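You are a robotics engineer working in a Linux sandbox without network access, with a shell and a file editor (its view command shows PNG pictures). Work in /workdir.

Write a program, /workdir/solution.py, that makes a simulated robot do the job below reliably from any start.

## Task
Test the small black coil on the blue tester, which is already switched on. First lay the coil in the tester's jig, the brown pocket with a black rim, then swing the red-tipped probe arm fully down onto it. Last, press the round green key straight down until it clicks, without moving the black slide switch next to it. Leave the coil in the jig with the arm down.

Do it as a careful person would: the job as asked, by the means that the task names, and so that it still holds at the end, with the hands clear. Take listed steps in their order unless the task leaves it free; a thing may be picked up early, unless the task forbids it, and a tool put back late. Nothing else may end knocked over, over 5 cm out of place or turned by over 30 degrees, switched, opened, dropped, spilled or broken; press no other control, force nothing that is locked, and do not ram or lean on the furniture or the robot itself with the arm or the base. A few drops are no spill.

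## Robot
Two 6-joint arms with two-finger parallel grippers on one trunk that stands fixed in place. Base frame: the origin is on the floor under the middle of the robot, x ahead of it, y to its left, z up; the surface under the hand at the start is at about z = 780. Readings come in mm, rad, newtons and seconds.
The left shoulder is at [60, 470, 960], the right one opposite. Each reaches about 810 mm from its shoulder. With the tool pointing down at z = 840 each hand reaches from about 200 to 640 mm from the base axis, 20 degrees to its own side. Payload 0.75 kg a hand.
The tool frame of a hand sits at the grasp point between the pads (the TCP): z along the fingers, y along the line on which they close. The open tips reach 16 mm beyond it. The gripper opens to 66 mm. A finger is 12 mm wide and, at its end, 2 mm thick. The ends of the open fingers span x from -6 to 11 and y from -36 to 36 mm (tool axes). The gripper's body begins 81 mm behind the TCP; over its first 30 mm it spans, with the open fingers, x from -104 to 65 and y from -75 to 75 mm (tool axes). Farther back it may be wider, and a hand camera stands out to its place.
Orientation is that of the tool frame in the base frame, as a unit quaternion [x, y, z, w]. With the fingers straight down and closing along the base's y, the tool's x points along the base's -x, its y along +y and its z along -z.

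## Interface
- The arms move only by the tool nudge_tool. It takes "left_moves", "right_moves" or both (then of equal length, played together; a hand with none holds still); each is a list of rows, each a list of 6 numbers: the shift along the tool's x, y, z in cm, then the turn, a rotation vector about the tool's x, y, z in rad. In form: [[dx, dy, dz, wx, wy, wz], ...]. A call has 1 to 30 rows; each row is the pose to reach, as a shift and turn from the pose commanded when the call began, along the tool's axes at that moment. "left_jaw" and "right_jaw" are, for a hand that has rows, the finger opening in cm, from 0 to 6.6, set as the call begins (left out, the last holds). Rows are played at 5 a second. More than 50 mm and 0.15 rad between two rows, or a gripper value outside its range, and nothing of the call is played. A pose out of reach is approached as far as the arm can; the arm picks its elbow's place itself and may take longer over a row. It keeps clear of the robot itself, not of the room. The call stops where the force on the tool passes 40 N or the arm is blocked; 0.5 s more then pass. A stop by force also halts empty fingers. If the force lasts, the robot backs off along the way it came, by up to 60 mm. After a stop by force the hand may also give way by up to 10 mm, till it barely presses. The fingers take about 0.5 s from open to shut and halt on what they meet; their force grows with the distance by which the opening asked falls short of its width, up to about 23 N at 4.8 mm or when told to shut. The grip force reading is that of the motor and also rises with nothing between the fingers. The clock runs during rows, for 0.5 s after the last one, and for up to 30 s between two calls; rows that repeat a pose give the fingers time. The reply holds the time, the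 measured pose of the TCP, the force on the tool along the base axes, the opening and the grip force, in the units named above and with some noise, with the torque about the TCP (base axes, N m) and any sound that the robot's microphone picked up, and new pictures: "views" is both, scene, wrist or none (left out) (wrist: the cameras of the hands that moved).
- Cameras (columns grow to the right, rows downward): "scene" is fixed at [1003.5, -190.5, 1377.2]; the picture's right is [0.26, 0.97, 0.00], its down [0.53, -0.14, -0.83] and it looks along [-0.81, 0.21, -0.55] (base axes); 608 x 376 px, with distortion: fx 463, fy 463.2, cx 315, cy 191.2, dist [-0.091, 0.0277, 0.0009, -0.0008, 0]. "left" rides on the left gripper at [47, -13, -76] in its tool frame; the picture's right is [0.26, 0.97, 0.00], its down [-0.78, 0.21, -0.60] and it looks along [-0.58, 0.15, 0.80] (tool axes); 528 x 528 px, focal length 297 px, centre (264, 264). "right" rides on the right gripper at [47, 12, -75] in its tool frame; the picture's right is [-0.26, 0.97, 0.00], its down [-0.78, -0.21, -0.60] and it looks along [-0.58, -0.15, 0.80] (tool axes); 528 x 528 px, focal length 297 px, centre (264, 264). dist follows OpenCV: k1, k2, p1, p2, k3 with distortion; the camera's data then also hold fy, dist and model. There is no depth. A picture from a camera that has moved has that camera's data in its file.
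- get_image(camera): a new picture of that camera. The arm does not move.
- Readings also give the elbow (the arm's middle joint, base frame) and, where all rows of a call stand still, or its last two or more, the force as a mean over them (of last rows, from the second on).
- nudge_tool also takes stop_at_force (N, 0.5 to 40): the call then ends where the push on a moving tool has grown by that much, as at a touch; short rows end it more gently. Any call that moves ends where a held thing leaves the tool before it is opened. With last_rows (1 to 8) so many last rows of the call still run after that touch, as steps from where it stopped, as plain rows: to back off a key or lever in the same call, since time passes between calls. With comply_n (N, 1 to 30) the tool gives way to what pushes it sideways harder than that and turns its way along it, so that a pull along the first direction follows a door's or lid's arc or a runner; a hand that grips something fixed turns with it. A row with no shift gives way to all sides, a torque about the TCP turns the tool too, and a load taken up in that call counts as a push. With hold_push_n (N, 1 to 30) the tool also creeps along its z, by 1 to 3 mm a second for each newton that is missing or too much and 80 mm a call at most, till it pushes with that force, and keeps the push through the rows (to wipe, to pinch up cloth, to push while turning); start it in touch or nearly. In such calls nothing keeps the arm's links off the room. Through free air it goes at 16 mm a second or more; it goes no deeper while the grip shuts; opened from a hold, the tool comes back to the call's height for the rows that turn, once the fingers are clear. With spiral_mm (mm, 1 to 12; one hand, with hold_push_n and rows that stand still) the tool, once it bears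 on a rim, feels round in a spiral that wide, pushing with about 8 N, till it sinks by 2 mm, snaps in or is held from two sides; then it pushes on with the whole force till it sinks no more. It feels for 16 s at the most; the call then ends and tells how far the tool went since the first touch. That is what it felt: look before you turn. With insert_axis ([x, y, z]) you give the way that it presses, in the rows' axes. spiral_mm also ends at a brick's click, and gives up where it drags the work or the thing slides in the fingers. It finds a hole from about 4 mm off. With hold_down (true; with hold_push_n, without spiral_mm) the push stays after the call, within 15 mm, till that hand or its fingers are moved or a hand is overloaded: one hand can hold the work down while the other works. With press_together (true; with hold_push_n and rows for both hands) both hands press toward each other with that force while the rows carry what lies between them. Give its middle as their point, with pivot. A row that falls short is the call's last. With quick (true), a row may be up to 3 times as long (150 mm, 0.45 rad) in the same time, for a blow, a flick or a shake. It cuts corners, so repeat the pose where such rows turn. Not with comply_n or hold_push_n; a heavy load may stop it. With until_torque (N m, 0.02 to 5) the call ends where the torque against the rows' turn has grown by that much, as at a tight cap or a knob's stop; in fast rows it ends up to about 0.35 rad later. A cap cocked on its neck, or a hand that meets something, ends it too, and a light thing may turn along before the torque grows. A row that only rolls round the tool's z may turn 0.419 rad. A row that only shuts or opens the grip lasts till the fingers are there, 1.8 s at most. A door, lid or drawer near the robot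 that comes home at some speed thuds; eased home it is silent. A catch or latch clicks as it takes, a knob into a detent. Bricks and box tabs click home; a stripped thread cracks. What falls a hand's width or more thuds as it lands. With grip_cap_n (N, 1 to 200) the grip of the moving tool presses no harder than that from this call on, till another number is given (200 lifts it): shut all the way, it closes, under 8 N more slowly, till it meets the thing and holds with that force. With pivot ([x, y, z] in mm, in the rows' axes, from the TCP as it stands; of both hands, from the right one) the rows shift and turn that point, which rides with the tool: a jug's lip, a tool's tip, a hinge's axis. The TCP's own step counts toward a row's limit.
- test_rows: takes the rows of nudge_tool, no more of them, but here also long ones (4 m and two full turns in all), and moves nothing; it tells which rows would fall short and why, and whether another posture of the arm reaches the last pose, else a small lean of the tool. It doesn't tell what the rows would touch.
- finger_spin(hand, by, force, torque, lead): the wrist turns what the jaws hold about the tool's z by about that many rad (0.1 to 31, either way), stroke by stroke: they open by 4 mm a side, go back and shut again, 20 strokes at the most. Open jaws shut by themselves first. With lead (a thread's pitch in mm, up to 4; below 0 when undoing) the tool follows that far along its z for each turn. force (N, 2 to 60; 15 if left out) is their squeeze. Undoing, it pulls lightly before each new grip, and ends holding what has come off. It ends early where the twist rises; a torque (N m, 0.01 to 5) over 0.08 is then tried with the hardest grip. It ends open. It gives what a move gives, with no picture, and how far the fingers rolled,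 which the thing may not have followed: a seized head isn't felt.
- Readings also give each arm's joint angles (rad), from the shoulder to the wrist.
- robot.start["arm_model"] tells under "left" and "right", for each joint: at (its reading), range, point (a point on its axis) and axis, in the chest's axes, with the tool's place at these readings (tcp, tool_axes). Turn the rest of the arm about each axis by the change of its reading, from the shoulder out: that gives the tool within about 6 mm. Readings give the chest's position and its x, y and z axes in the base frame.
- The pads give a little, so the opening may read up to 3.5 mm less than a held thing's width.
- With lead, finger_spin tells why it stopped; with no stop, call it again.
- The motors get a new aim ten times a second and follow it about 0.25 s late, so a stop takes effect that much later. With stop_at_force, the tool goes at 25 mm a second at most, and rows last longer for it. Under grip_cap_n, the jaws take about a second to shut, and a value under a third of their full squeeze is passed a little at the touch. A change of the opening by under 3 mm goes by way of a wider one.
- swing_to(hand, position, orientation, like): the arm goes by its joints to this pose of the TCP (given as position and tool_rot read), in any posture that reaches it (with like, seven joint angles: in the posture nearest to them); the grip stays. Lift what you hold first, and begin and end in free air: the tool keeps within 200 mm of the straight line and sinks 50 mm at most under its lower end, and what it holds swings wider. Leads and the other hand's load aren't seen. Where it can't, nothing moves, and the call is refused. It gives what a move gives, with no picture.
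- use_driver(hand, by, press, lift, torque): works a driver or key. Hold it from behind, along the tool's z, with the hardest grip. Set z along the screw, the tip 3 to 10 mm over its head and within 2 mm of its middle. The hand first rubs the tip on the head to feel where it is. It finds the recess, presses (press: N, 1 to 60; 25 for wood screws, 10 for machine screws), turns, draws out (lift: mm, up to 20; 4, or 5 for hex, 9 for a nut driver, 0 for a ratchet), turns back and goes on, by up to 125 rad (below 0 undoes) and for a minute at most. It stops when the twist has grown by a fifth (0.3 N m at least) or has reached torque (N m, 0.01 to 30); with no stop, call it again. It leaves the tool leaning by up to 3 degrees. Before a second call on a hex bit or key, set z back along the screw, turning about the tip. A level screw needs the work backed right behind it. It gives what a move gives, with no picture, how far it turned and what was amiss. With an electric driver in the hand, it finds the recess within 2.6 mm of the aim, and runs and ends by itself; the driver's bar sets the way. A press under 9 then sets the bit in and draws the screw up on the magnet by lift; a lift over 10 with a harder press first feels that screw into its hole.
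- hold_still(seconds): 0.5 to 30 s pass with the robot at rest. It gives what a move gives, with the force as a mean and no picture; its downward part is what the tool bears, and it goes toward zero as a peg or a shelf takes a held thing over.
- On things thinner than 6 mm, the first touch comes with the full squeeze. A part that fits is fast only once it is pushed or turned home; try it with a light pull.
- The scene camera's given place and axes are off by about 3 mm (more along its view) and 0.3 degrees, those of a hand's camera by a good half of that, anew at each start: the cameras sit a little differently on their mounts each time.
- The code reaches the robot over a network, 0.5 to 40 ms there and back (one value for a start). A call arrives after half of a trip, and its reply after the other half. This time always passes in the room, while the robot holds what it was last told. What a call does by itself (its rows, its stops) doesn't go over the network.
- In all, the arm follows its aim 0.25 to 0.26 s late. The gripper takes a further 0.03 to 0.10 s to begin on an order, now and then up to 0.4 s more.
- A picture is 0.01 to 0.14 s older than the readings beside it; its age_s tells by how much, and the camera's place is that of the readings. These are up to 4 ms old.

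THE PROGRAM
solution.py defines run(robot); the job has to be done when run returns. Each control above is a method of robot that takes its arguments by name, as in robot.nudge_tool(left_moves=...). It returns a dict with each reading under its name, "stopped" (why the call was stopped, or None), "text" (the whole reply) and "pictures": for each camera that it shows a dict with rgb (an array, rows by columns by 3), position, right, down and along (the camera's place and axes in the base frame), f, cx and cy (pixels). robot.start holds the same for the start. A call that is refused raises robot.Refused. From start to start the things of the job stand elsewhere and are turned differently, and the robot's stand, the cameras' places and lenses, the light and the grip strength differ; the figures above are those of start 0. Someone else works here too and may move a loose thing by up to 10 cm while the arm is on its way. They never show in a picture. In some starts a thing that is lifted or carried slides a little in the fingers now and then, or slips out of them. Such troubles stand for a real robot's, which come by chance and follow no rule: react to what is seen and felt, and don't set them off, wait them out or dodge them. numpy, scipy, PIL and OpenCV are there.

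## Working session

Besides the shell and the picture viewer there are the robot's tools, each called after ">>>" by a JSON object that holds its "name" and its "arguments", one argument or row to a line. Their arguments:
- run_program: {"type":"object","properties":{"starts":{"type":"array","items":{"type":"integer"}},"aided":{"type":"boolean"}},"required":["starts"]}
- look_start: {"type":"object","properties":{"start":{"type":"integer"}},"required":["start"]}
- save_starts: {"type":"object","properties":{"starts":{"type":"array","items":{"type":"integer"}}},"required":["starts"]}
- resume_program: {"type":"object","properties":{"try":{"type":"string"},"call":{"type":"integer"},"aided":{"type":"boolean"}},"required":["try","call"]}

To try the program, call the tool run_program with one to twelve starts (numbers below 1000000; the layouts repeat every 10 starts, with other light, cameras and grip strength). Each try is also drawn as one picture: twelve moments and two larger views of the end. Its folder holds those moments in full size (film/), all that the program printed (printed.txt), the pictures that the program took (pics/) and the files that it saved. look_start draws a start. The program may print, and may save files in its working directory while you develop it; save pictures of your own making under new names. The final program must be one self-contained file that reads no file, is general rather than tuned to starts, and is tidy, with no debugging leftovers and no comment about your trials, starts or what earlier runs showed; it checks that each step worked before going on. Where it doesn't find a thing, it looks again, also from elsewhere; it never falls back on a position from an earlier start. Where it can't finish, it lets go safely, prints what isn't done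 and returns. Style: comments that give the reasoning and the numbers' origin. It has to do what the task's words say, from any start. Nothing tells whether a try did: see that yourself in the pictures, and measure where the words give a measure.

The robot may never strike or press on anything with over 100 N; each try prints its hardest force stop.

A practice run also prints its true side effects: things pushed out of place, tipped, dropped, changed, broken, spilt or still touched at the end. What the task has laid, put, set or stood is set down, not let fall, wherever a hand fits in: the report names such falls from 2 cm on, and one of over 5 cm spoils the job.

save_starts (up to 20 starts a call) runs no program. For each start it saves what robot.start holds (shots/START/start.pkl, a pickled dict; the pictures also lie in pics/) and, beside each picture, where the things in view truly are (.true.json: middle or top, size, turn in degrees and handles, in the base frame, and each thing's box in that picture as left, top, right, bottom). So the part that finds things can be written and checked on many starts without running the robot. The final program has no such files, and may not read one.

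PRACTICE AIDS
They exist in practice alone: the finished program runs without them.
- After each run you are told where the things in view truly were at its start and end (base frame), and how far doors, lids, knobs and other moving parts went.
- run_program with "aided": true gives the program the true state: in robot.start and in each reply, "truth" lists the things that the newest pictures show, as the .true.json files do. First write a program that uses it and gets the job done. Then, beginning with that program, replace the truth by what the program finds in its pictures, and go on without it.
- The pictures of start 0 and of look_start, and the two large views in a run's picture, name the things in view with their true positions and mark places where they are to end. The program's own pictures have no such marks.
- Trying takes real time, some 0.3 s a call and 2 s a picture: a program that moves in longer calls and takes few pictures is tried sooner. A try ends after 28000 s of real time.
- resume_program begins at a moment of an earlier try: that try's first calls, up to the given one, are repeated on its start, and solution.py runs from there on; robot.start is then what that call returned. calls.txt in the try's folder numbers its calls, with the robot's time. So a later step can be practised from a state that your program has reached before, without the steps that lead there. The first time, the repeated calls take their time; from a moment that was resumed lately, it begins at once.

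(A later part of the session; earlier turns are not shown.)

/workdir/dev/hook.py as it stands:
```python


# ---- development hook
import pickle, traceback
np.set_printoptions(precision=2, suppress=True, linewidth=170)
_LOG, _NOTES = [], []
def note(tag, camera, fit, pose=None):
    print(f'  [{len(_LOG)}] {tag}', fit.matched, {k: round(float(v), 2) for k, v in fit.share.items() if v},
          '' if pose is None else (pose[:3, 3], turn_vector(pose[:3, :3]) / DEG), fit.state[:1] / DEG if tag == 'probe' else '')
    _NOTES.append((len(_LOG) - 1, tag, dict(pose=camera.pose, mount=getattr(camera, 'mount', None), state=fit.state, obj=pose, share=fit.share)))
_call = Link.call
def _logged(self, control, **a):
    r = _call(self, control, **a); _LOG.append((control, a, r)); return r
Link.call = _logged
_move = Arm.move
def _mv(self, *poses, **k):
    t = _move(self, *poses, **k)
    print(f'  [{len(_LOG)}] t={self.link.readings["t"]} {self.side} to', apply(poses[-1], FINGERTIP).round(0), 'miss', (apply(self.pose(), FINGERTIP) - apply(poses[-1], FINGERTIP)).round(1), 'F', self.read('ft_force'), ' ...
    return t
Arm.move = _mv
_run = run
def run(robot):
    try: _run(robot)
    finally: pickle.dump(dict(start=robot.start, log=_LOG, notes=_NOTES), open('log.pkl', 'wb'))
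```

```bash
cd /workdir && cat build.sh && wc -l solution.py src/* dev/* && cat src/a_head.py src/b_vision.py
```

```text
#!/bin/bash
cd /workdir; cat src/[a-z]_*.py > solution.py
[ "$1" = dev ] && cat dev/hook.py >> solution.py
python3 -c "import ast;ast.parse(open('solution.py').read())"
    1102 solution.py
     140 src/a_head.py
     292 src/b_vision.py
     238 src/c_arm.py
     408 src/d_job.py
      32 dev/ba_coil.py
      53 dev/ba_finger.py
      87 dev/ba_tester.py
      13 dev/common.py
      73 dev/err.pkl
      14 dev/errmodel.py
      30 dev/explore_base.py
      41 dev/fric.py
       9 dev/fric2.py
      24 dev/hook.py
      23 dev/kin.py
     531 dev/m.png
   16641 dev/m_left.png
   16066 dev/m_right.png
   14240 dev/m_scene.png
       9 dev/mont.py
      14 dev/plot.py
      22 dev/summ.py
      11 dev/t_plan.py
      16 dev/t_start.py
   50129 total
"""Test the coil: lay it in the jig, swing the probe arm down, press the green key.

The arms read their own pose some millimetres and degrees wrong, and the jig leaves the
coil only 3.5 mm a side. So each contact is aimed by a picture from close by, in which
the outlines of a measured model (tester, coil, fingers) are fitted to edges. The same
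fits tell the offsets of the arm's joints, which makes the next move land where meant.

The jig lies out of reach of the hand on the coil's side. That hand therefore sets the
coil down on a bare patch of table that both hands reach, and the other one takes over.

Lengths are in mm and angles in rad. A pose is a 4 x 4 matrix, in the base frame unless
said otherwise.
"""
from collections import namedtuple
from itertools import product

import cv2
import numpy as np
from scipy.ndimage import maximum_filter
from scipy.spatial.transform import Rotation

DEG = np.pi / 180
TABLE_Z = 780.0  # from the robot's description
UP = np.array([0.0, 0.0, 1.0])

# The tester, measured in close pictures. Its frame lies on the table under its middle,
# with x from the jig to the hinge and y from the key to the jig. Rectangles are
# (x0, x1, y0, y1).
CASE, CASE_TOP = (-60, 60, -90, 90), 40.0
PANEL = (-54.0, -2.8, -85.1, 6.4)
DISPLAY, DISPLAY_TOP = (13.3, 42.6, -72.0, -8.1), 42.4
JIG, JIG_FLOOR, JIG_RIM = (-30.5, 2.5, 22.5, 67.5), 42.0, 45.0
SEAT = np.array([-14.0, 45.0, JIG_FLOOR])
KEY, KEY_RADIUS = np.array([-24.0, -58.0, 46.5]), 9.9  # the middle of its top
HINGE = np.array([40.0, 45.0, 70.0])
PROBE_UP = 105 * DEG  # 0 is down on the coil
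RED_TIP = ((80.0, 102.0), (-8.5, 8.5), (-5.0, 5.0))  # along the probe arm, across, thick

# The coil, measured likewise: a rounded block on a brass strip, with two copper
# terminals on top. Its frame lies under its middle, with x along the strip.
BLOCK, BLOCK_ROUNDING = ((-11.0, 11.0), (-12.0, 12.0), (1.5, 18.5)), 2.5
STRIP, STRIP_TOP = (-19, 19, -7, 7), 1.3
TERMINAL_X, TERMINAL_HALF, COIL_TOP = 9.5, 1.5, 20.0

# A finger, measured in the hand cameras: (tool x, outward from the pad, tool z).
FINGERTIP = np.array([3.1, 0.0, 16.0])
FINGER_EDGES = (((-16.1, 3.9, -24), (-1.9, 0, 16)),
                ((-1.9, 0, 16), (8.1, 0, 16)),
                ((8.1, 1.5, 16), (13.7, 16.4, -14)))
FINGER_HULL = ((-1.9, 0, 16), (8.1, 0, 16), (8.1, 2, 16), (16, 22, -25), (25, 4, -50),
               (25, 30, -50), (25, 6, -68), (20, 35, -68), (-32, 8, -68), (-32, 35, -68))
FULL_OPENING = 66.0


class Setback(Exception):
    """A step did not go as planned; it may be tried again."""


# ------------------------------------------------------------------------- geometry

def unit(vectors):
    return vectors / np.linalg.norm(vectors, axis=-1, keepdims=True)


def wrap(angle, period=2 * np.pi):
    return (angle + period / 2) % period - period / 2


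def turn(rotation_vector):
    return cv2.Rodrigues(np.asarray(rotation_vector, float))[0]


def turn_vector(axes):
    return Rotation.from_matrix(axes).as_rotvec()


def frame(place=(0, 0, 0), axes=None):
    pose = np.eye(4)
    pose[:3, 3] = place
    if axes is not None:
        pose[:3, :3] = axes
    return pose


def inverse(pose):
    return frame(-pose[:3, :3].T @ pose[:3, 3], pose[:3, :3].T)


def apply(pose, points):
    return np.asarray(points, float) @ pose[:3, :3].T + pose[:3, 3]


def raised(pose, height):
    return frame(height * UP) @ pose


def lying(x, y, yaw, z=TABLE_Z):
    """The pose of a thing that stands upright on a level surface."""
    return frame((x, y, z), turn(yaw * UP))


def yaw_of(pose):
    return np.arctan2(pose[1, 0], pose[0, 0])


def fingertips_at(point, heading, lean):
    """The tool pose with the fingertips round `point` and the camera toward `heading`.

    With a lean the fingers point toward the heading, and the hand's body draws back.
    """
    axes = turn(heading * UP) @ turn((0, -lean, 0)) @ np.diag([1.0, -1.0, -1.0])
    return frame(point - axes @ FINGERTIP, axes)


def corners(rectangle, z):
    """A level rectangle's corners, counter-clockwise from above."""
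    x0, x1, y0, y1 = rectangle
    return np.array([(x0, y0, z), (x1, y0, z), (x1, y1, z), (x0, y1, z)], float)


def within(points, rectangle, margin=0.0):
    x0, x1, y0, y1 = rectangle
    x, y = points[..., 0], points[..., 1]
    return (x > x0 - margin) & (x < x1 + margin) & (y > y0 - margin) & (y < y1 + margin)


def grid(rectangle, step, z):
    x0, x1, y0, y1 = rectangle
    x, y = np.meshgrid(np.arange(x0, x1 + step / 2, step), np.arange(y0, y1 + step / 2, step),
                       indexing="ij")
    return np.stack([x, y, np.full(x.shape, float(z))], axis=-1)


def rounded_box(extents, radius):
    """Points whose convex hull is the box with its edges rounded."""
    ball = unit(np.array([d for d in product((-2, -1, 0, 1, 2), repeat=3) if any(d)], float))
    core = np.array(list(product(*[(low + radius, high - radius) for low, high in extents])))
    return (core[:, None] + radius * ball).reshape(-1, 3)


# ------------------------------------------------------------------------- pictures

class Camera:
    """One picture, with the lens and the pose that took it."""

    def __init__(self, picture):
        axes = np.column_stack([picture[name] for name in ("right", "down", "along")])
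        self.pose = frame(picture["position"], Rotation.from_matrix(axes).as_matrix())
        self.focal = np.array([picture["f"], picture.get("fy", picture["f"])])
        self.centre = np.array([picture["cx"], picture["cy"]]) - 0.5  # to array indices
        self.distortion = picture.get("dist")
        rgb = cv2.GaussianBlur(picture["rgb"].astype(np.float32), (0, 0), 0.7)
        # The grey table is the largest bright thing in view. Scaling it to (1, 1, 1)
        # takes out exposure and colour cast; clipped pixels have lost their cast.
        pixels = rgb.reshape(-1, 3)
        pixels = pixels[pixels.max(axis=1) < 250]
        bright = pixels[pixels.min(axis=1) >= np.percentile(pixels.min(axis=1), 75)]
        self.rgb = rgb / np.maximum(np.median(bright, axis=0), 1)
        self.open = np.ones(rgb.shape[:2], np.uint8)  # 0 where something hides the view

    def pixels(self, points):
        """Where points, given in the camera's frame, fall in the picture."""
        xy = np.clip(points[..., :2] / np.maximum(points[..., 2:], 1.0), -20, 20)
        if self.distortion is not None:
            k1, k2, p1, p2, k3 = self.distortion
            x, y = np.moveaxis(np.clip(xy, -1.2, 1.2), -1, 0)  # beyond the picture anyway
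            r2 = x * x + y * y
            radial = 1 + r2 * (k1 + r2 * (k2 + r2 * k3))
            xy = np.stack([x * radial + 2 * p1 * x * y + p2 * (r2 + 2 * x * x),
                           y * radial + 2 * p2 * x * y + p1 * (r2 + 2 * y * y)], axis=-1)
        return xy * self.focal + self.centre

    def project(self, points):
        return self.pixels(apply(inverse(self.pose), points))

    def sample(self, pixels, image=None):
        """The colours at a 2-D array of pixels, and which of them are in plain view."""
        pixels = pixels.astype(np.float32)
        values = cv2.remap(self.rgb if image is None else image, pixels, None,
                           cv2.INTER_LINEAR, borderMode=cv2.BORDER_REPLICATE)
        return values, cv2.remap(self.open, pixels, None, cv2.INTER_NEAREST) > 0

    def hide(self, points, margin):
        """Ignore the pixels that a convex body, given in the camera's frame, covers."""
        hull = cv2.convexHull(np.round(self.pixels(points)).astype(np.int32))
        cv2.fillConvexPoly(self.open, hull, 0)
        cv2.polylines(self.open, [hull], True, 0, 2 * margin)


def tint(rgb, weights):
    """A colour difference relative to the brightness, so that shade does not change it."""
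    return rgb @ np.asarray(weights, np.float32) / (rgb.mean(axis=-1) + 0.15)


WARM, GREEN, RED = (1, 0, -1), (-0.7, 1, -0.3), (1, -1, 0)

# The kinds of edge: weights on (r, g, b) that make the inside higher than the outside,
# and the least step over 2 px, relative to the brightness there. That is about a third
# of what such edges show in a soft picture.
Edge = namedtuple("Edge", "weights least")
EDGES = {
    "panel": Edge((1, 0, 0), 0.10),
    "display": Edge((0.4, 0.4, 0.2), 0.15),
    "jig": Edge((1.2, -0.1, -1), 0.06),
    "key": Edge((-1, 0.7, 0), 0.10),
    "red": Edge((0.7, -1, 0), 0.10),
    "black": Edge((-0.4, -0.4, -0.2), 0.10),
    "brass": Edge((0.3, 0, -1), 0.07),
    "copper": Edge((1, 0, -1), 0.05),
}


def along_lines(starts, ends, spacing):
    """Evenly spaced points on a chain of lines, and the lines' directions there."""
    starts, ends = np.asarray(starts, float), np.asarray(ends, float)
    lengths = np.linalg.norm(ends - starts, axis=1)
    total = np.cumsum(lengths)
    count = max(1, round(total[-1] / spacing))
    marks = (np.arange(count) + 0.5) * total[-1] / count
    line = np.searchsorted(total, marks)
    directions = unit(ends[line] - starts[line])
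    return ends[line] - (total[line] - marks)[:, None] * directions, directions


def around(polygon, spacing):
    return along_lines(polygon, np.roll(polygon, -1, axis=0), spacing)


def silhouette(body, pose):
    """The corners of a convex body's outline, counter-clockwise as the camera sees it."""
    seen = apply(pose, body)
    flat = (1000 * seen[:, :2] / np.maximum(seen[:, 2:], 1.0)).astype(np.float32)
    return body[cv2.convexHull(flat, clockwise=True, returnPoints=False).ravel()]


def behind(points, polygon, pose):
    """Which points the camera sees inside a convex, counter-clockwise polygon."""
    rays = apply(pose, polygon)
    return (apply(pose, points) @ np.cross(rays, np.roll(rays, -1, axis=0)).T < 0).all(axis=1)


# An outline is a list of (kind, points, directions) in the thing's own frame, running
# counter-clockwise round the inside. `pose` is that of the thing in the camera's frame.

def tester_outline(pose):
    eye = inverse(pose)[:3, 3]
    # A wall of the jig that faces the camera meets the floor; the others hide its edge.
    floor = corners(JIG, JIG_FLOOR)
    ends = np.roll(floor, -1, axis=0)
    facing = np.cross(ends - floor, eye - floor)[:, 2] > 0
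    lift = np.where(facing, 0, JIG_RIM - JIG_FLOOR)[:, None] * UP
    # Of the key only the far half of the top's rim stands against the panel.
    angles = np.arange(24) * np.pi / 12
    spokes = np.column_stack([np.cos(angles), np.sin(angles), 0 * angles])
    spokes = spokes[spokes @ (eye - KEY) < KEY_RADIUS]
    return [("panel", *around(corners(PANEL, CASE_TOP), 4)),
            ("display", *around(corners(DISPLAY, DISPLAY_TOP), 4)),
            ("jig", *along_lines(floor + lift, ends + lift, 3)),
            ("key", KEY + KEY_RADIUS * spokes, np.cross(UP, spokes))]


BLOCK_BODY = rounded_box(BLOCK, BLOCK_ROUNDING)
COIL_BODY = np.vstack([BLOCK_BODY, corners(STRIP, 0)])
RED_BODY = rounded_box(RED_TIP, 2.0)


def coil_outline(pose):
    block, strip = silhouette(BLOCK_BODY, pose), silhouette(corners(STRIP, STRIP_TOP), pose)
    outline = []
    for kind, polygon, other in (("black", block, strip), ("brass", strip, block)):
        points, directions = around(polygon, 2)
        free = ~behind(points, other, pose)
        outline.append((kind, points[free], directions[free]))
    for x in (-TERMINAL_X, TERMINAL_X):
        top = (x - TERMINAL_HALF, x + TERMINAL_HALF, -TERMINAL_HALF, TERMINAL_HALF)
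        body = np.vstack([corners(top, COIL_TOP), corners(top, BLOCK[2][1])])
        outline.append(("copper", *around(silhouette(body, pose), 1.5)))
    return outline


def red_tip_outline(pose):
    return [("red", *around(silhouette(RED_BODY, pose), 2))]


def on_finger(points, side, opening):
    return (np.asarray(points, float) + (0, opening / 2, 0)) * (1, side, 1)


def finger_outline(opening):
    starts, ends = np.transpose(FINGER_EDGES, (1, 0, 2))
    # One finger is the other's mirror image, so its edges run the other way.
    return [("black", *along_lines(on_finger(a, side, opening), on_finger(b, side, opening), 2))
            for side, a, b in ((-1, starts, ends), (1, ends, starts))]


def probe_pose(angle):
    """The probe arm in the tester's frame, with x from the hinge to the red tip."""
    return frame(HINGE, turn((0, angle, 0)) @ turn(np.pi * UP))


def find_edges(camera, pose, outline, reach):
    """Seek each outline point's edge across the outline, up to `reach` px either way."""
    kinds = np.concatenate([[kind] * len(points) for kind, points, _ in outline])
    points = np.vstack([part[1] for part in outline])
    directions = np.vstack([part[2] for part in outline])
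    at = camera.pixels(apply(pose, points))
    along = camera.pixels(apply(pose, points + 0.1 * directions)) - at
    outward = unit(np.column_stack([-along[:, 1], along[:, 0]]) + 1e-9)
    offsets = np.arange(-reach - 1.5, reach + 1.6, 0.5)
    rgb, visible = camera.sample(at[:, None] + offsets[:, None] * outward[:, None])
    level = np.einsum("nkc,nc->nk", rgb, [EDGES[kind].weights for kind in kinds])
    step = level[:, :-4] - level[:, 4:]
    offsets, visible = offsets[2:-2], visible[:, :-4] & visible[:, 4:]
    peaks = (step[:, 1:-1] >= step[:, :-2]) & (step[:, 1:-1] > step[:, 2:]) & visible[:, 1:-1]
    nearness = 1 - 0.5 * np.abs(offsets[1:-1]) / reach
    rows, best = np.arange(len(points)), 1 + np.argmax(step[:, 1:-1] * peaks * nearness, axis=1)
    before, peak, after = (step[rows, best + k] for k in (-1, 0, 1))
    offset = offsets[best] + 0.25 * (before - after) / np.minimum(before - 2 * peak + after, -1e-6)
    least = np.array([EDGES[kind].least for kind in kinds])
    found = peaks[rows, best - 1] & (peak > least * (rgb[rows, best + 2].mean(axis=1) + 0.15))
    in_view = visible[:, len(offsets) // 2]
    return (points[found], (at + offset[:, None] * outward)[found], outward[found],
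            kinds[found], kinds[in_view])


def solve(misses, guess, mean, cov, scale):
    """Gauss-Newton on pixel misses and a Gaussian prior; misses beyond `scale` fade out."""
    state, prior = guess.copy(), np.linalg.inv(cov)
    probes = np.diag(1e-2 * np.sqrt(np.diag(cov)))
    for _ in range(3):
        miss = misses(state)
        slopes = np.column_stack([(misses(state + d) - miss) / d.sum() for d in probes])
        weighted = slopes.T / (1 + (miss / scale) ** 2) / max(scale, 1.0) ** 2
        information = weighted @ slopes + prior
        state -= np.linalg.solve(information, weighted @ miss + prior @ (state - mean))
    return state, np.linalg.inv(information)


Fit = namedtuple("Fit", "state cov matched share")


def fit_outline(camera, placing, outline, mean, cov, reach, guess=None):
    """Fit a state to the picture's edges; `placing(state)` is the pose in the camera.

    The result counts the outline points that end within 1.2 px of an edge, and gives
    their share of those in view for each kind of edge.
    """
    # Blur and glare shift all edges in or out by some 0.4 px. That is fitted too, as
    # the last unknown, so that it does not pass for a change of distance.
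    state = np.append(mean if guess is None else guess, 0.0)
    mean, cov = np.append(mean, 0.0), np.pad(cov, (0, 1))
    cov[-1, -1] = 0.4 ** 2
    for span in (reach, reach, reach / 2, reach / 4, 0):
        span = max(2, round(span))
        pose = placing(state[:-1])
        points, edges, outward, kinds, in_view = find_edges(camera, pose, outline(pose), span)

        def misses(s):
            return ((camera.pixels(apply(placing(s[:-1]), points)) - edges) * outward).sum(1) + s[-1]

        state, fitted_cov = solve(misses, state, mean, cov, span / 3)
    matched = kinds[np.abs(misses(state)) < 1.2]
    share = {kind: np.sum(matched == kind) / max(np.sum(in_view == kind), 4) for kind in EDGES}
    return Fit(state[:-1], fitted_cov[:-1, :-1], len(matched), share)


WORKSPACE = (150, 750, -600, 600)  # the part of the table that the hands reach, and a rim


def spot_tester(camera):
    """Search the whole table for the tester's colours; gives (x, y, yaw) or None."""
    step = 4.0
    cells = grid(WORKSPACE, step, TABLE_Z + CASE_TOP)
    rgb, visible = camera.sample(camera.project(cells))
    # Each colour counts fully from about the tint that it has in a pale picture.
    warm = tint(rgb, WARM)
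    colours = np.stack([-warm / 0.25, warm / 0.35, tint(rgb, GREEN) / 0.35], axis=-1)
    colours = (np.clip(colours, 0, 1) * visible[..., None]).astype(np.float32)
    colours = np.pad(colours, ((30, 30), (30, 30), (0, 0)))
    best, best_score = None, 1.2  # of 3 at most; one colour alone gives up to 1
    for yaw in np.arange(72) * 5 * DEG:
        local = grid((-120, 120, -120, 120), step, 0) @ turn(yaw * UP)
        jig = within(local, JIG)
        key = np.linalg.norm(local[..., :2] - KEY[:2], axis=-1) < KEY_RADIUS
        blue = within(local, CASE) & ~(within(local, PANEL) | within(local, DISPLAY, 4)
                                       | within(local, JIG, 5))
        near = within(local, CASE, 12)
        pattern = np.stack([part / part.sum() - (near & ~part) / (near & ~part).sum()
                            for part in (blue, jig, key)], axis=-1).astype(np.float32)
        scores = cv2.matchTemplate(colours, pattern, cv2.TM_CCORR)
        if scores.max() > best_score:
            best_score = scores.max()
            best = np.array([*cells.reshape(-1, 3)[scores.argmax(), :2], yaw])
    return best


def looks_bare(camera, cells):
    """Which of these points the picture shows as bare table: grey, light and smooth."""
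    light = cv2.GaussianBlur(np.log(camera.rgb.mean(axis=-1) + 0.1), (0, 0), 1.0)
    slope = maximum_filter(np.hypot(*np.gradient(light)), 3)
    pixels = camera.project(cells)
    rgb, visible = camera.sample(pixels)
    # Shadows halve the light at most; stains tint it by under 0.2 and change it by
    # under 5 % a pixel.
    return (visible & (rgb.mean(axis=-1) > 0.4) & (np.abs(tint(rgb, WARM)) < 0.2)
            & (camera.sample(pixels, slope)[0] < 0.05))


def spot_dark_blocks(camera, z):
    """Places on the level `z` where something dark of the coil's size stands alone.

    Gives (score, point) pairs, the best first.
    """
    cells = grid(WORKSPACE, 2.0, z + COIL_TOP / 2)
    rgb, visible = camera.sample(camera.project(cells))
    light = rgb.mean(axis=-1)
    # 18 mm lie within the block from any side; the opening removes its glinting dot.
    core = cv2.blur(cv2.morphologyEx(light, cv2.MORPH_OPEN, np.ones((7, 7))), (9, 9))

    def ring(image):  # at 34 mm it clears the coil even in a slanting view
        return np.array([np.roll(image, (round(17 * np.cos(a)), round(17 * np.sin(a))), (0, 1))
                         for a in np.arange(16) * np.pi / 8])

    # A low rank allows for a neighbour on one side, not for the corner of a dark thing.
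    surround = np.sort(ring(cv2.blur(light * visible, (3, 3))), axis=0)[5]
    contrast = (surround - core) / (surround + 0.15)
    contrast *= cv2.erode(np.uint8(visible), np.ones((5, 5)))
    peaks = (contrast == maximum_filter(contrast, 13)) & (contrast > 0.2)
    scores = contrast * (0.2 + ring(looks_bare(camera, cells)).mean(axis=0))
    return sorted(zip(scores[peaks], cells[peaks] - COIL_TOP / 2 * UP), key=lambda p: -p[0])
```

```bash
cd /workdir && cat src/c_arm.py
```

```text
# ----------------------------------------------------------------------------- arms

JOINTS = [0, 1, 3, 4, 5, 6]  # the third of the seven readings is no joint on these arms
# Measured by moving to and fro: each joint's stiffness (N m/rad), and the torque that
# the readings show while it creeps forward or backward against its friction (N m).
# Uncorrected, that friction leaves the tool up to 20 mm off in height.
STIFFNESS = np.array([150.0, 145.0, 190.0, 80.0, 75.0, 15.0])
FRICTION_FORWARD = np.array([-0.3, -1.85, -1.55, -0.09, -0.31, -0.03])
FRICTION_BACKWARD = np.array([0.3, 3.3, 2.0, 0.09, 0.31, 0.03])
WRIST = np.array([0.0, 0.0, -200.0])  # in the tool frame, from the arm model
# The links span 606 mm. Nearer to that, friction alone reads as the 40 N of a force stop.
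WRIST_REACH = 574.0
TRAVEL_Z = TABLE_Z + 205  # for the fingertips; the raised probe arm stands 175 mm high


class Link:
    """Passes calls to the robot and keeps the newest readings."""

    def __init__(self, robot):
        self.robot = robot
        self.readings = dict(robot.start)

    def call(self, control, **arguments):
        reply = getattr(self.robot, control)(**arguments)
        self.readings.update(reply)
        return reply

    def picture(self, camera):
        return self.call("get_image", camera=camera)["pictures"][camera]


class Arm:
    """One arm, moved in true poses: those of its joint readings plus `offsets`."""

    def __init__(self, link, side, offsets):
        self.link, self.side, self.offsets = link, side, offsets
        start = link.robot.start
        model = start["arm_model"][side]
        chest = frame(start["chest position"], np.transpose(start["chest axes"]))
        self.rest = np.array(model["at"])[JOINTS]
        self.limits = np.array(model["range"])[JOINTS]
        self.points = apply(chest, model["point"])[JOINTS]
        self.axes = unit(np.array(model["axis"])[JOINTS] @ chest[:3, :3].T)
        self.tool = chest @ frame(model["tcp"], turn(turn_vector(np.transpose(model["tool_axes"]))))
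        self.shoulder = self.points[1]
        self.mount_error = np.zeros(3)  # of the hand camera's place, in the tool frame

    def read(self, name):
        return np.array(self.link.readings[f"{self.side}_{name}"])

    @property
    def opening(self):
        return float(self.read("gripper_width"))

    def chain(self, joints):
        """The tool's pose at these joint angles, and the joints' axes and points."""
        motion, axes, points = np.eye(4), [], []
        for axis, point, angle in zip(self.axes, self.points, joints - self.rest):
            axes.append(motion[:3, :3] @ axis)
            points.append(apply(motion, point))
            rotation = turn(axis * angle)
            motion = motion @ frame(point - rotation @ point, rotation)
        return motion @ self.tool, np.array(axes), np.array(points)

    def forward(self, joints):
        return self.chain(joints)[0]

    def jacobian(self, joints, point=(0, 0, 0)):
        """How a point of the tool shifts and turns with each joint."""
        pose, axes, points = self.chain(joints)
        return np.vstack([np.cross(axes, apply(pose, point) - points).T, axes.T])

    def joints_for(self, pose, seed):
        joints = np.array(seed, float)
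        for _ in range(40):
            now = self.forward(joints)
            error = np.append(pose[:3, 3] - now[:3, 3], turn_vector(pose[:3, :3] @ now[:3, :3].T))
            change = np.linalg.lstsq(self.jacobian(joints), error, rcond=None)[0]
            if np.abs(change).max() < 1e-5:
                return joints
            joints += change * min(1, 0.3 / np.abs(change).max())
        return None

    def joints(self):
        """The joint readings, refined by the tool's pose, which is given more finely."""
        pose = frame(self.read("position"), Rotation.from_quat(self.read("tool_rot")).as_matrix())
        rough = self.read("joint angles")[JOINTS]
        fine = self.joints_for(pose, rough)
        return rough if fine is None else fine

    def pose(self):
        return self.forward(self.joints() + self.offsets)

    def posture(self, pose, slack=0.0):
        """The joint angles that reach a pose with the elbow up, or None."""
        if not 230 < np.linalg.norm(apply(pose, WRIST) - self.shoulder) < WRIST_REACH + slack:
            return None
        seed = self.rest.copy()
        seed[0] += self.axes[0, 2] * wrap(self.bearing(apply(pose, WRIST))
                                          - self.bearing(apply(self.tool, WRIST)))
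        twist = self.forward(seed)[:3, :3].T @ pose[:3, :3]
        seed[5] += np.arctan2(twist[1, 0], twist[0, 0]) * np.sign(self.axes[5] @ self.tool[:3, 2])
        joints = self.joints_for(pose, seed)
        if joints is None:
            return None
        joints[5] = wrap(joints[5])
        margin = 0.02 if slack else 0.2  # a plan leaves room for the offsets and corrections
        free = (joints > self.limits[:, 0] + margin) & (joints < self.limits[:, 1] - margin)
        return joints if free.all() else None

    def bearing(self, point):
        return np.arctan2(point[1] - self.shoulder[1], point[0] - self.shoulder[0])

    def drawn_in(self, pose):
        """The pose, shifted level toward the shoulder as far as the reach demands."""
        out = apply(pose, WRIST) - self.shoulder
        allowed = np.sqrt(max((WRIST_REACH - 10) ** 2 - out[2] ** 2, 0))
        excess = max(0, 1 - allowed / np.linalg.norm(out[:2]))
        return frame((*(-excess * out[:2]), 0)) @ pose

    def lead(self, joints):
        """How far each joint's command now lies ahead of it, told by its torque."""
        # The readings put the friction's force at the wrist.
        load = np.append(self.read("ft_force") / 1000, self.read("torque"))
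        return -(self.jacobian(joints, WRIST).T @ load) / STIFFNESS

    def path(self, poses, step):
        """True joint angles along straight lines through the poses, `step` mm apart."""
        path = [self.joints() + self.offsets]
        for pose in poses:
            first, last = path[-1], self.posture(pose, slack=15)
            if last is None:
                raise Setback(f"the {self.side} hand does not reach its goal")
            start = self.forward(first)[:3, 3]
            count = int(1 + max(np.linalg.norm(pose[:3, 3] - start) / step,
                                np.abs(last - first).max() / 0.12))
            for part in np.arange(1, count + 1) / count:
                # Blending the joints turns the wrist the way round that its stops allow.
                blend = first + part * (last - first)
                between = frame(start + part * (pose[:3, 3] - start), self.forward(blend)[:3, :3])
                joints = self.joints_for(between, blend)
                path.append(blend if joints is None else joints)

    def move(self, *poses, step=30.0, push=0.0):
        """Go through the poses, `step` mm a row, and end pushing down with `push` N.

        Each joint is commanded ahead by what its friction takes. Returns the replies' text.
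        """
        path = self.path(poses, step) - self.offsets
        lead = self.lead(path[0])
        commands = [self.forward(path[0] + lead)]
        for part, before, joints in zip(np.linspace(0, 1, len(path))[1:], path, path[1:]):
            change = joints - before
            friction = np.where(change > 0, FRICTION_FORWARD, FRICTION_BACKWARD)
            # A joint that is to stay put is held in the middle of its dead band.
            friction = np.where(np.abs(change) < 3e-4, (FRICTION_FORWARD + FRICTION_BACKWARD) / 2,
                                friction)
            pushing = self.jacobian(joints, FINGERTIP)[2] / 1000 * push * part
            commands.append(self.forward(joints - (friction + pushing) / STIFFNESS))
        return self.play(commands)

    def play(self, commands):
        """Send commanded poses as rows; the first one is the pose commanded now."""
        rows = [commands[0]]
        for before, command in zip(commands, commands[1:]):
            shift = inverse(before) @ command
            rotation = turn_vector(shift[:3, :3])
            # A row may be 50 mm and 0.15 rad long.
            count = int(1 + max(np.linalg.norm(shift[:3, 3]) / 47, np.linalg.norm(rotation) / 0.14))
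            rows += [before @ frame(shift[:3, 3] * k / count, turn(rotation * k / count))
                     for k in range(1, count + 1)]
        text = ""
        for first in range(0, len(rows) - 1, 20):  # 20 rows turn by less than half a turn
            shifts = [inverse(rows[first]) @ row for row in rows[first + 1:first + 21]]
            moves = [[*(s[:3, 3] / 10).tolist(), *turn_vector(s[:3, :3]).tolist()] for s in shifts]
            reply = self.link.call("nudge_tool", **{f"{self.side}_moves": moves})
            if reply["stopped"]:
                raise Setback(f"the {self.side} arm was stopped: {reply['stopped']}")
            text += reply["text"]
        return text

    def miss(self, pose):
        return np.linalg.norm(apply(pose, FINGERTIP) - apply(self.pose(), FINGERTIP))

    def settle(self, pose, step=10.0, tolerance=1.5):
        """Move to a pose and correct; each call lands some 1.5 mm off by chance."""
        for _ in range(3):
            self.move(pose, step=step)
            if self.miss(pose) < tolerance:
                break

    def travel(self, pose):
        """Go to a pose by way of the height at which nothing is in the way."""
        now = self.pose()
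        over = [self.drawn_in(raised(p, TRAVEL_Z - apply(p, FINGERTIP)[2]))
                for p in (now, pose) if apply(p, FINGERTIP)[2] < TRAVEL_Z - 10]
        self.move(*over, pose, step=40)

    def overview(self, point):
        """A pose high over a point, or as near as may be, with the camera looking outward."""
        return self.drawn_in(fingertips_at((point[0], point[1], TRAVEL_Z),
                                           self.bearing(point) + np.pi, 0))

    def grip(self, opening, cap=200.0):
        """Set the fingers, pressing with `cap` N at most, and wait for them."""
        # They may start 0.5 s late and take a second under a cap.
        self.link.call("nudge_tool", grip_cap_n=cap, **{f"{self.side}_moves": [[0.0] * 6] * 6,
                                                        f"{self.side}_jaw": opening / 10})

    def look(self):
        return HandCamera(self, self.link.picture(self.side))

    def check_mount(self):
        """Find where the camera truly sits by the fingers' edges; it is some 2 mm off."""
        camera = Camera(self.link.picture(self.side))
        mount = inverse(self.forward(self.joints())) @ camera.pose
        fit = fit_outline(camera, lambda error: inverse(frame(error) @ mount),
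                          lambda _: finger_outline(self.opening), np.zeros(3), np.eye(3) * 4, 16)
        if fit.share["black"] > 0.6:
            self.mount_error = fit.state


class HandCamera(Camera):
    """A hand camera's picture, put at the arm's true pose and with the fingers masked."""

    def __init__(self, arm, picture):
        super().__init__(picture)
        self.arm, self.joints = arm, arm.joints()
        self.mount = frame(arm.mount_error) @ inverse(arm.forward(self.joints)) @ self.pose
        self.pose = self.pose_with(arm.offsets)
        for side in (-1, 1):
            self.hide(apply(inverse(self.mount), on_finger(FINGER_HULL, side, arm.opening)), 3)

    def pose_with(self, offsets):
        return self.arm.forward(self.joints + offsets) @ self.mount
```

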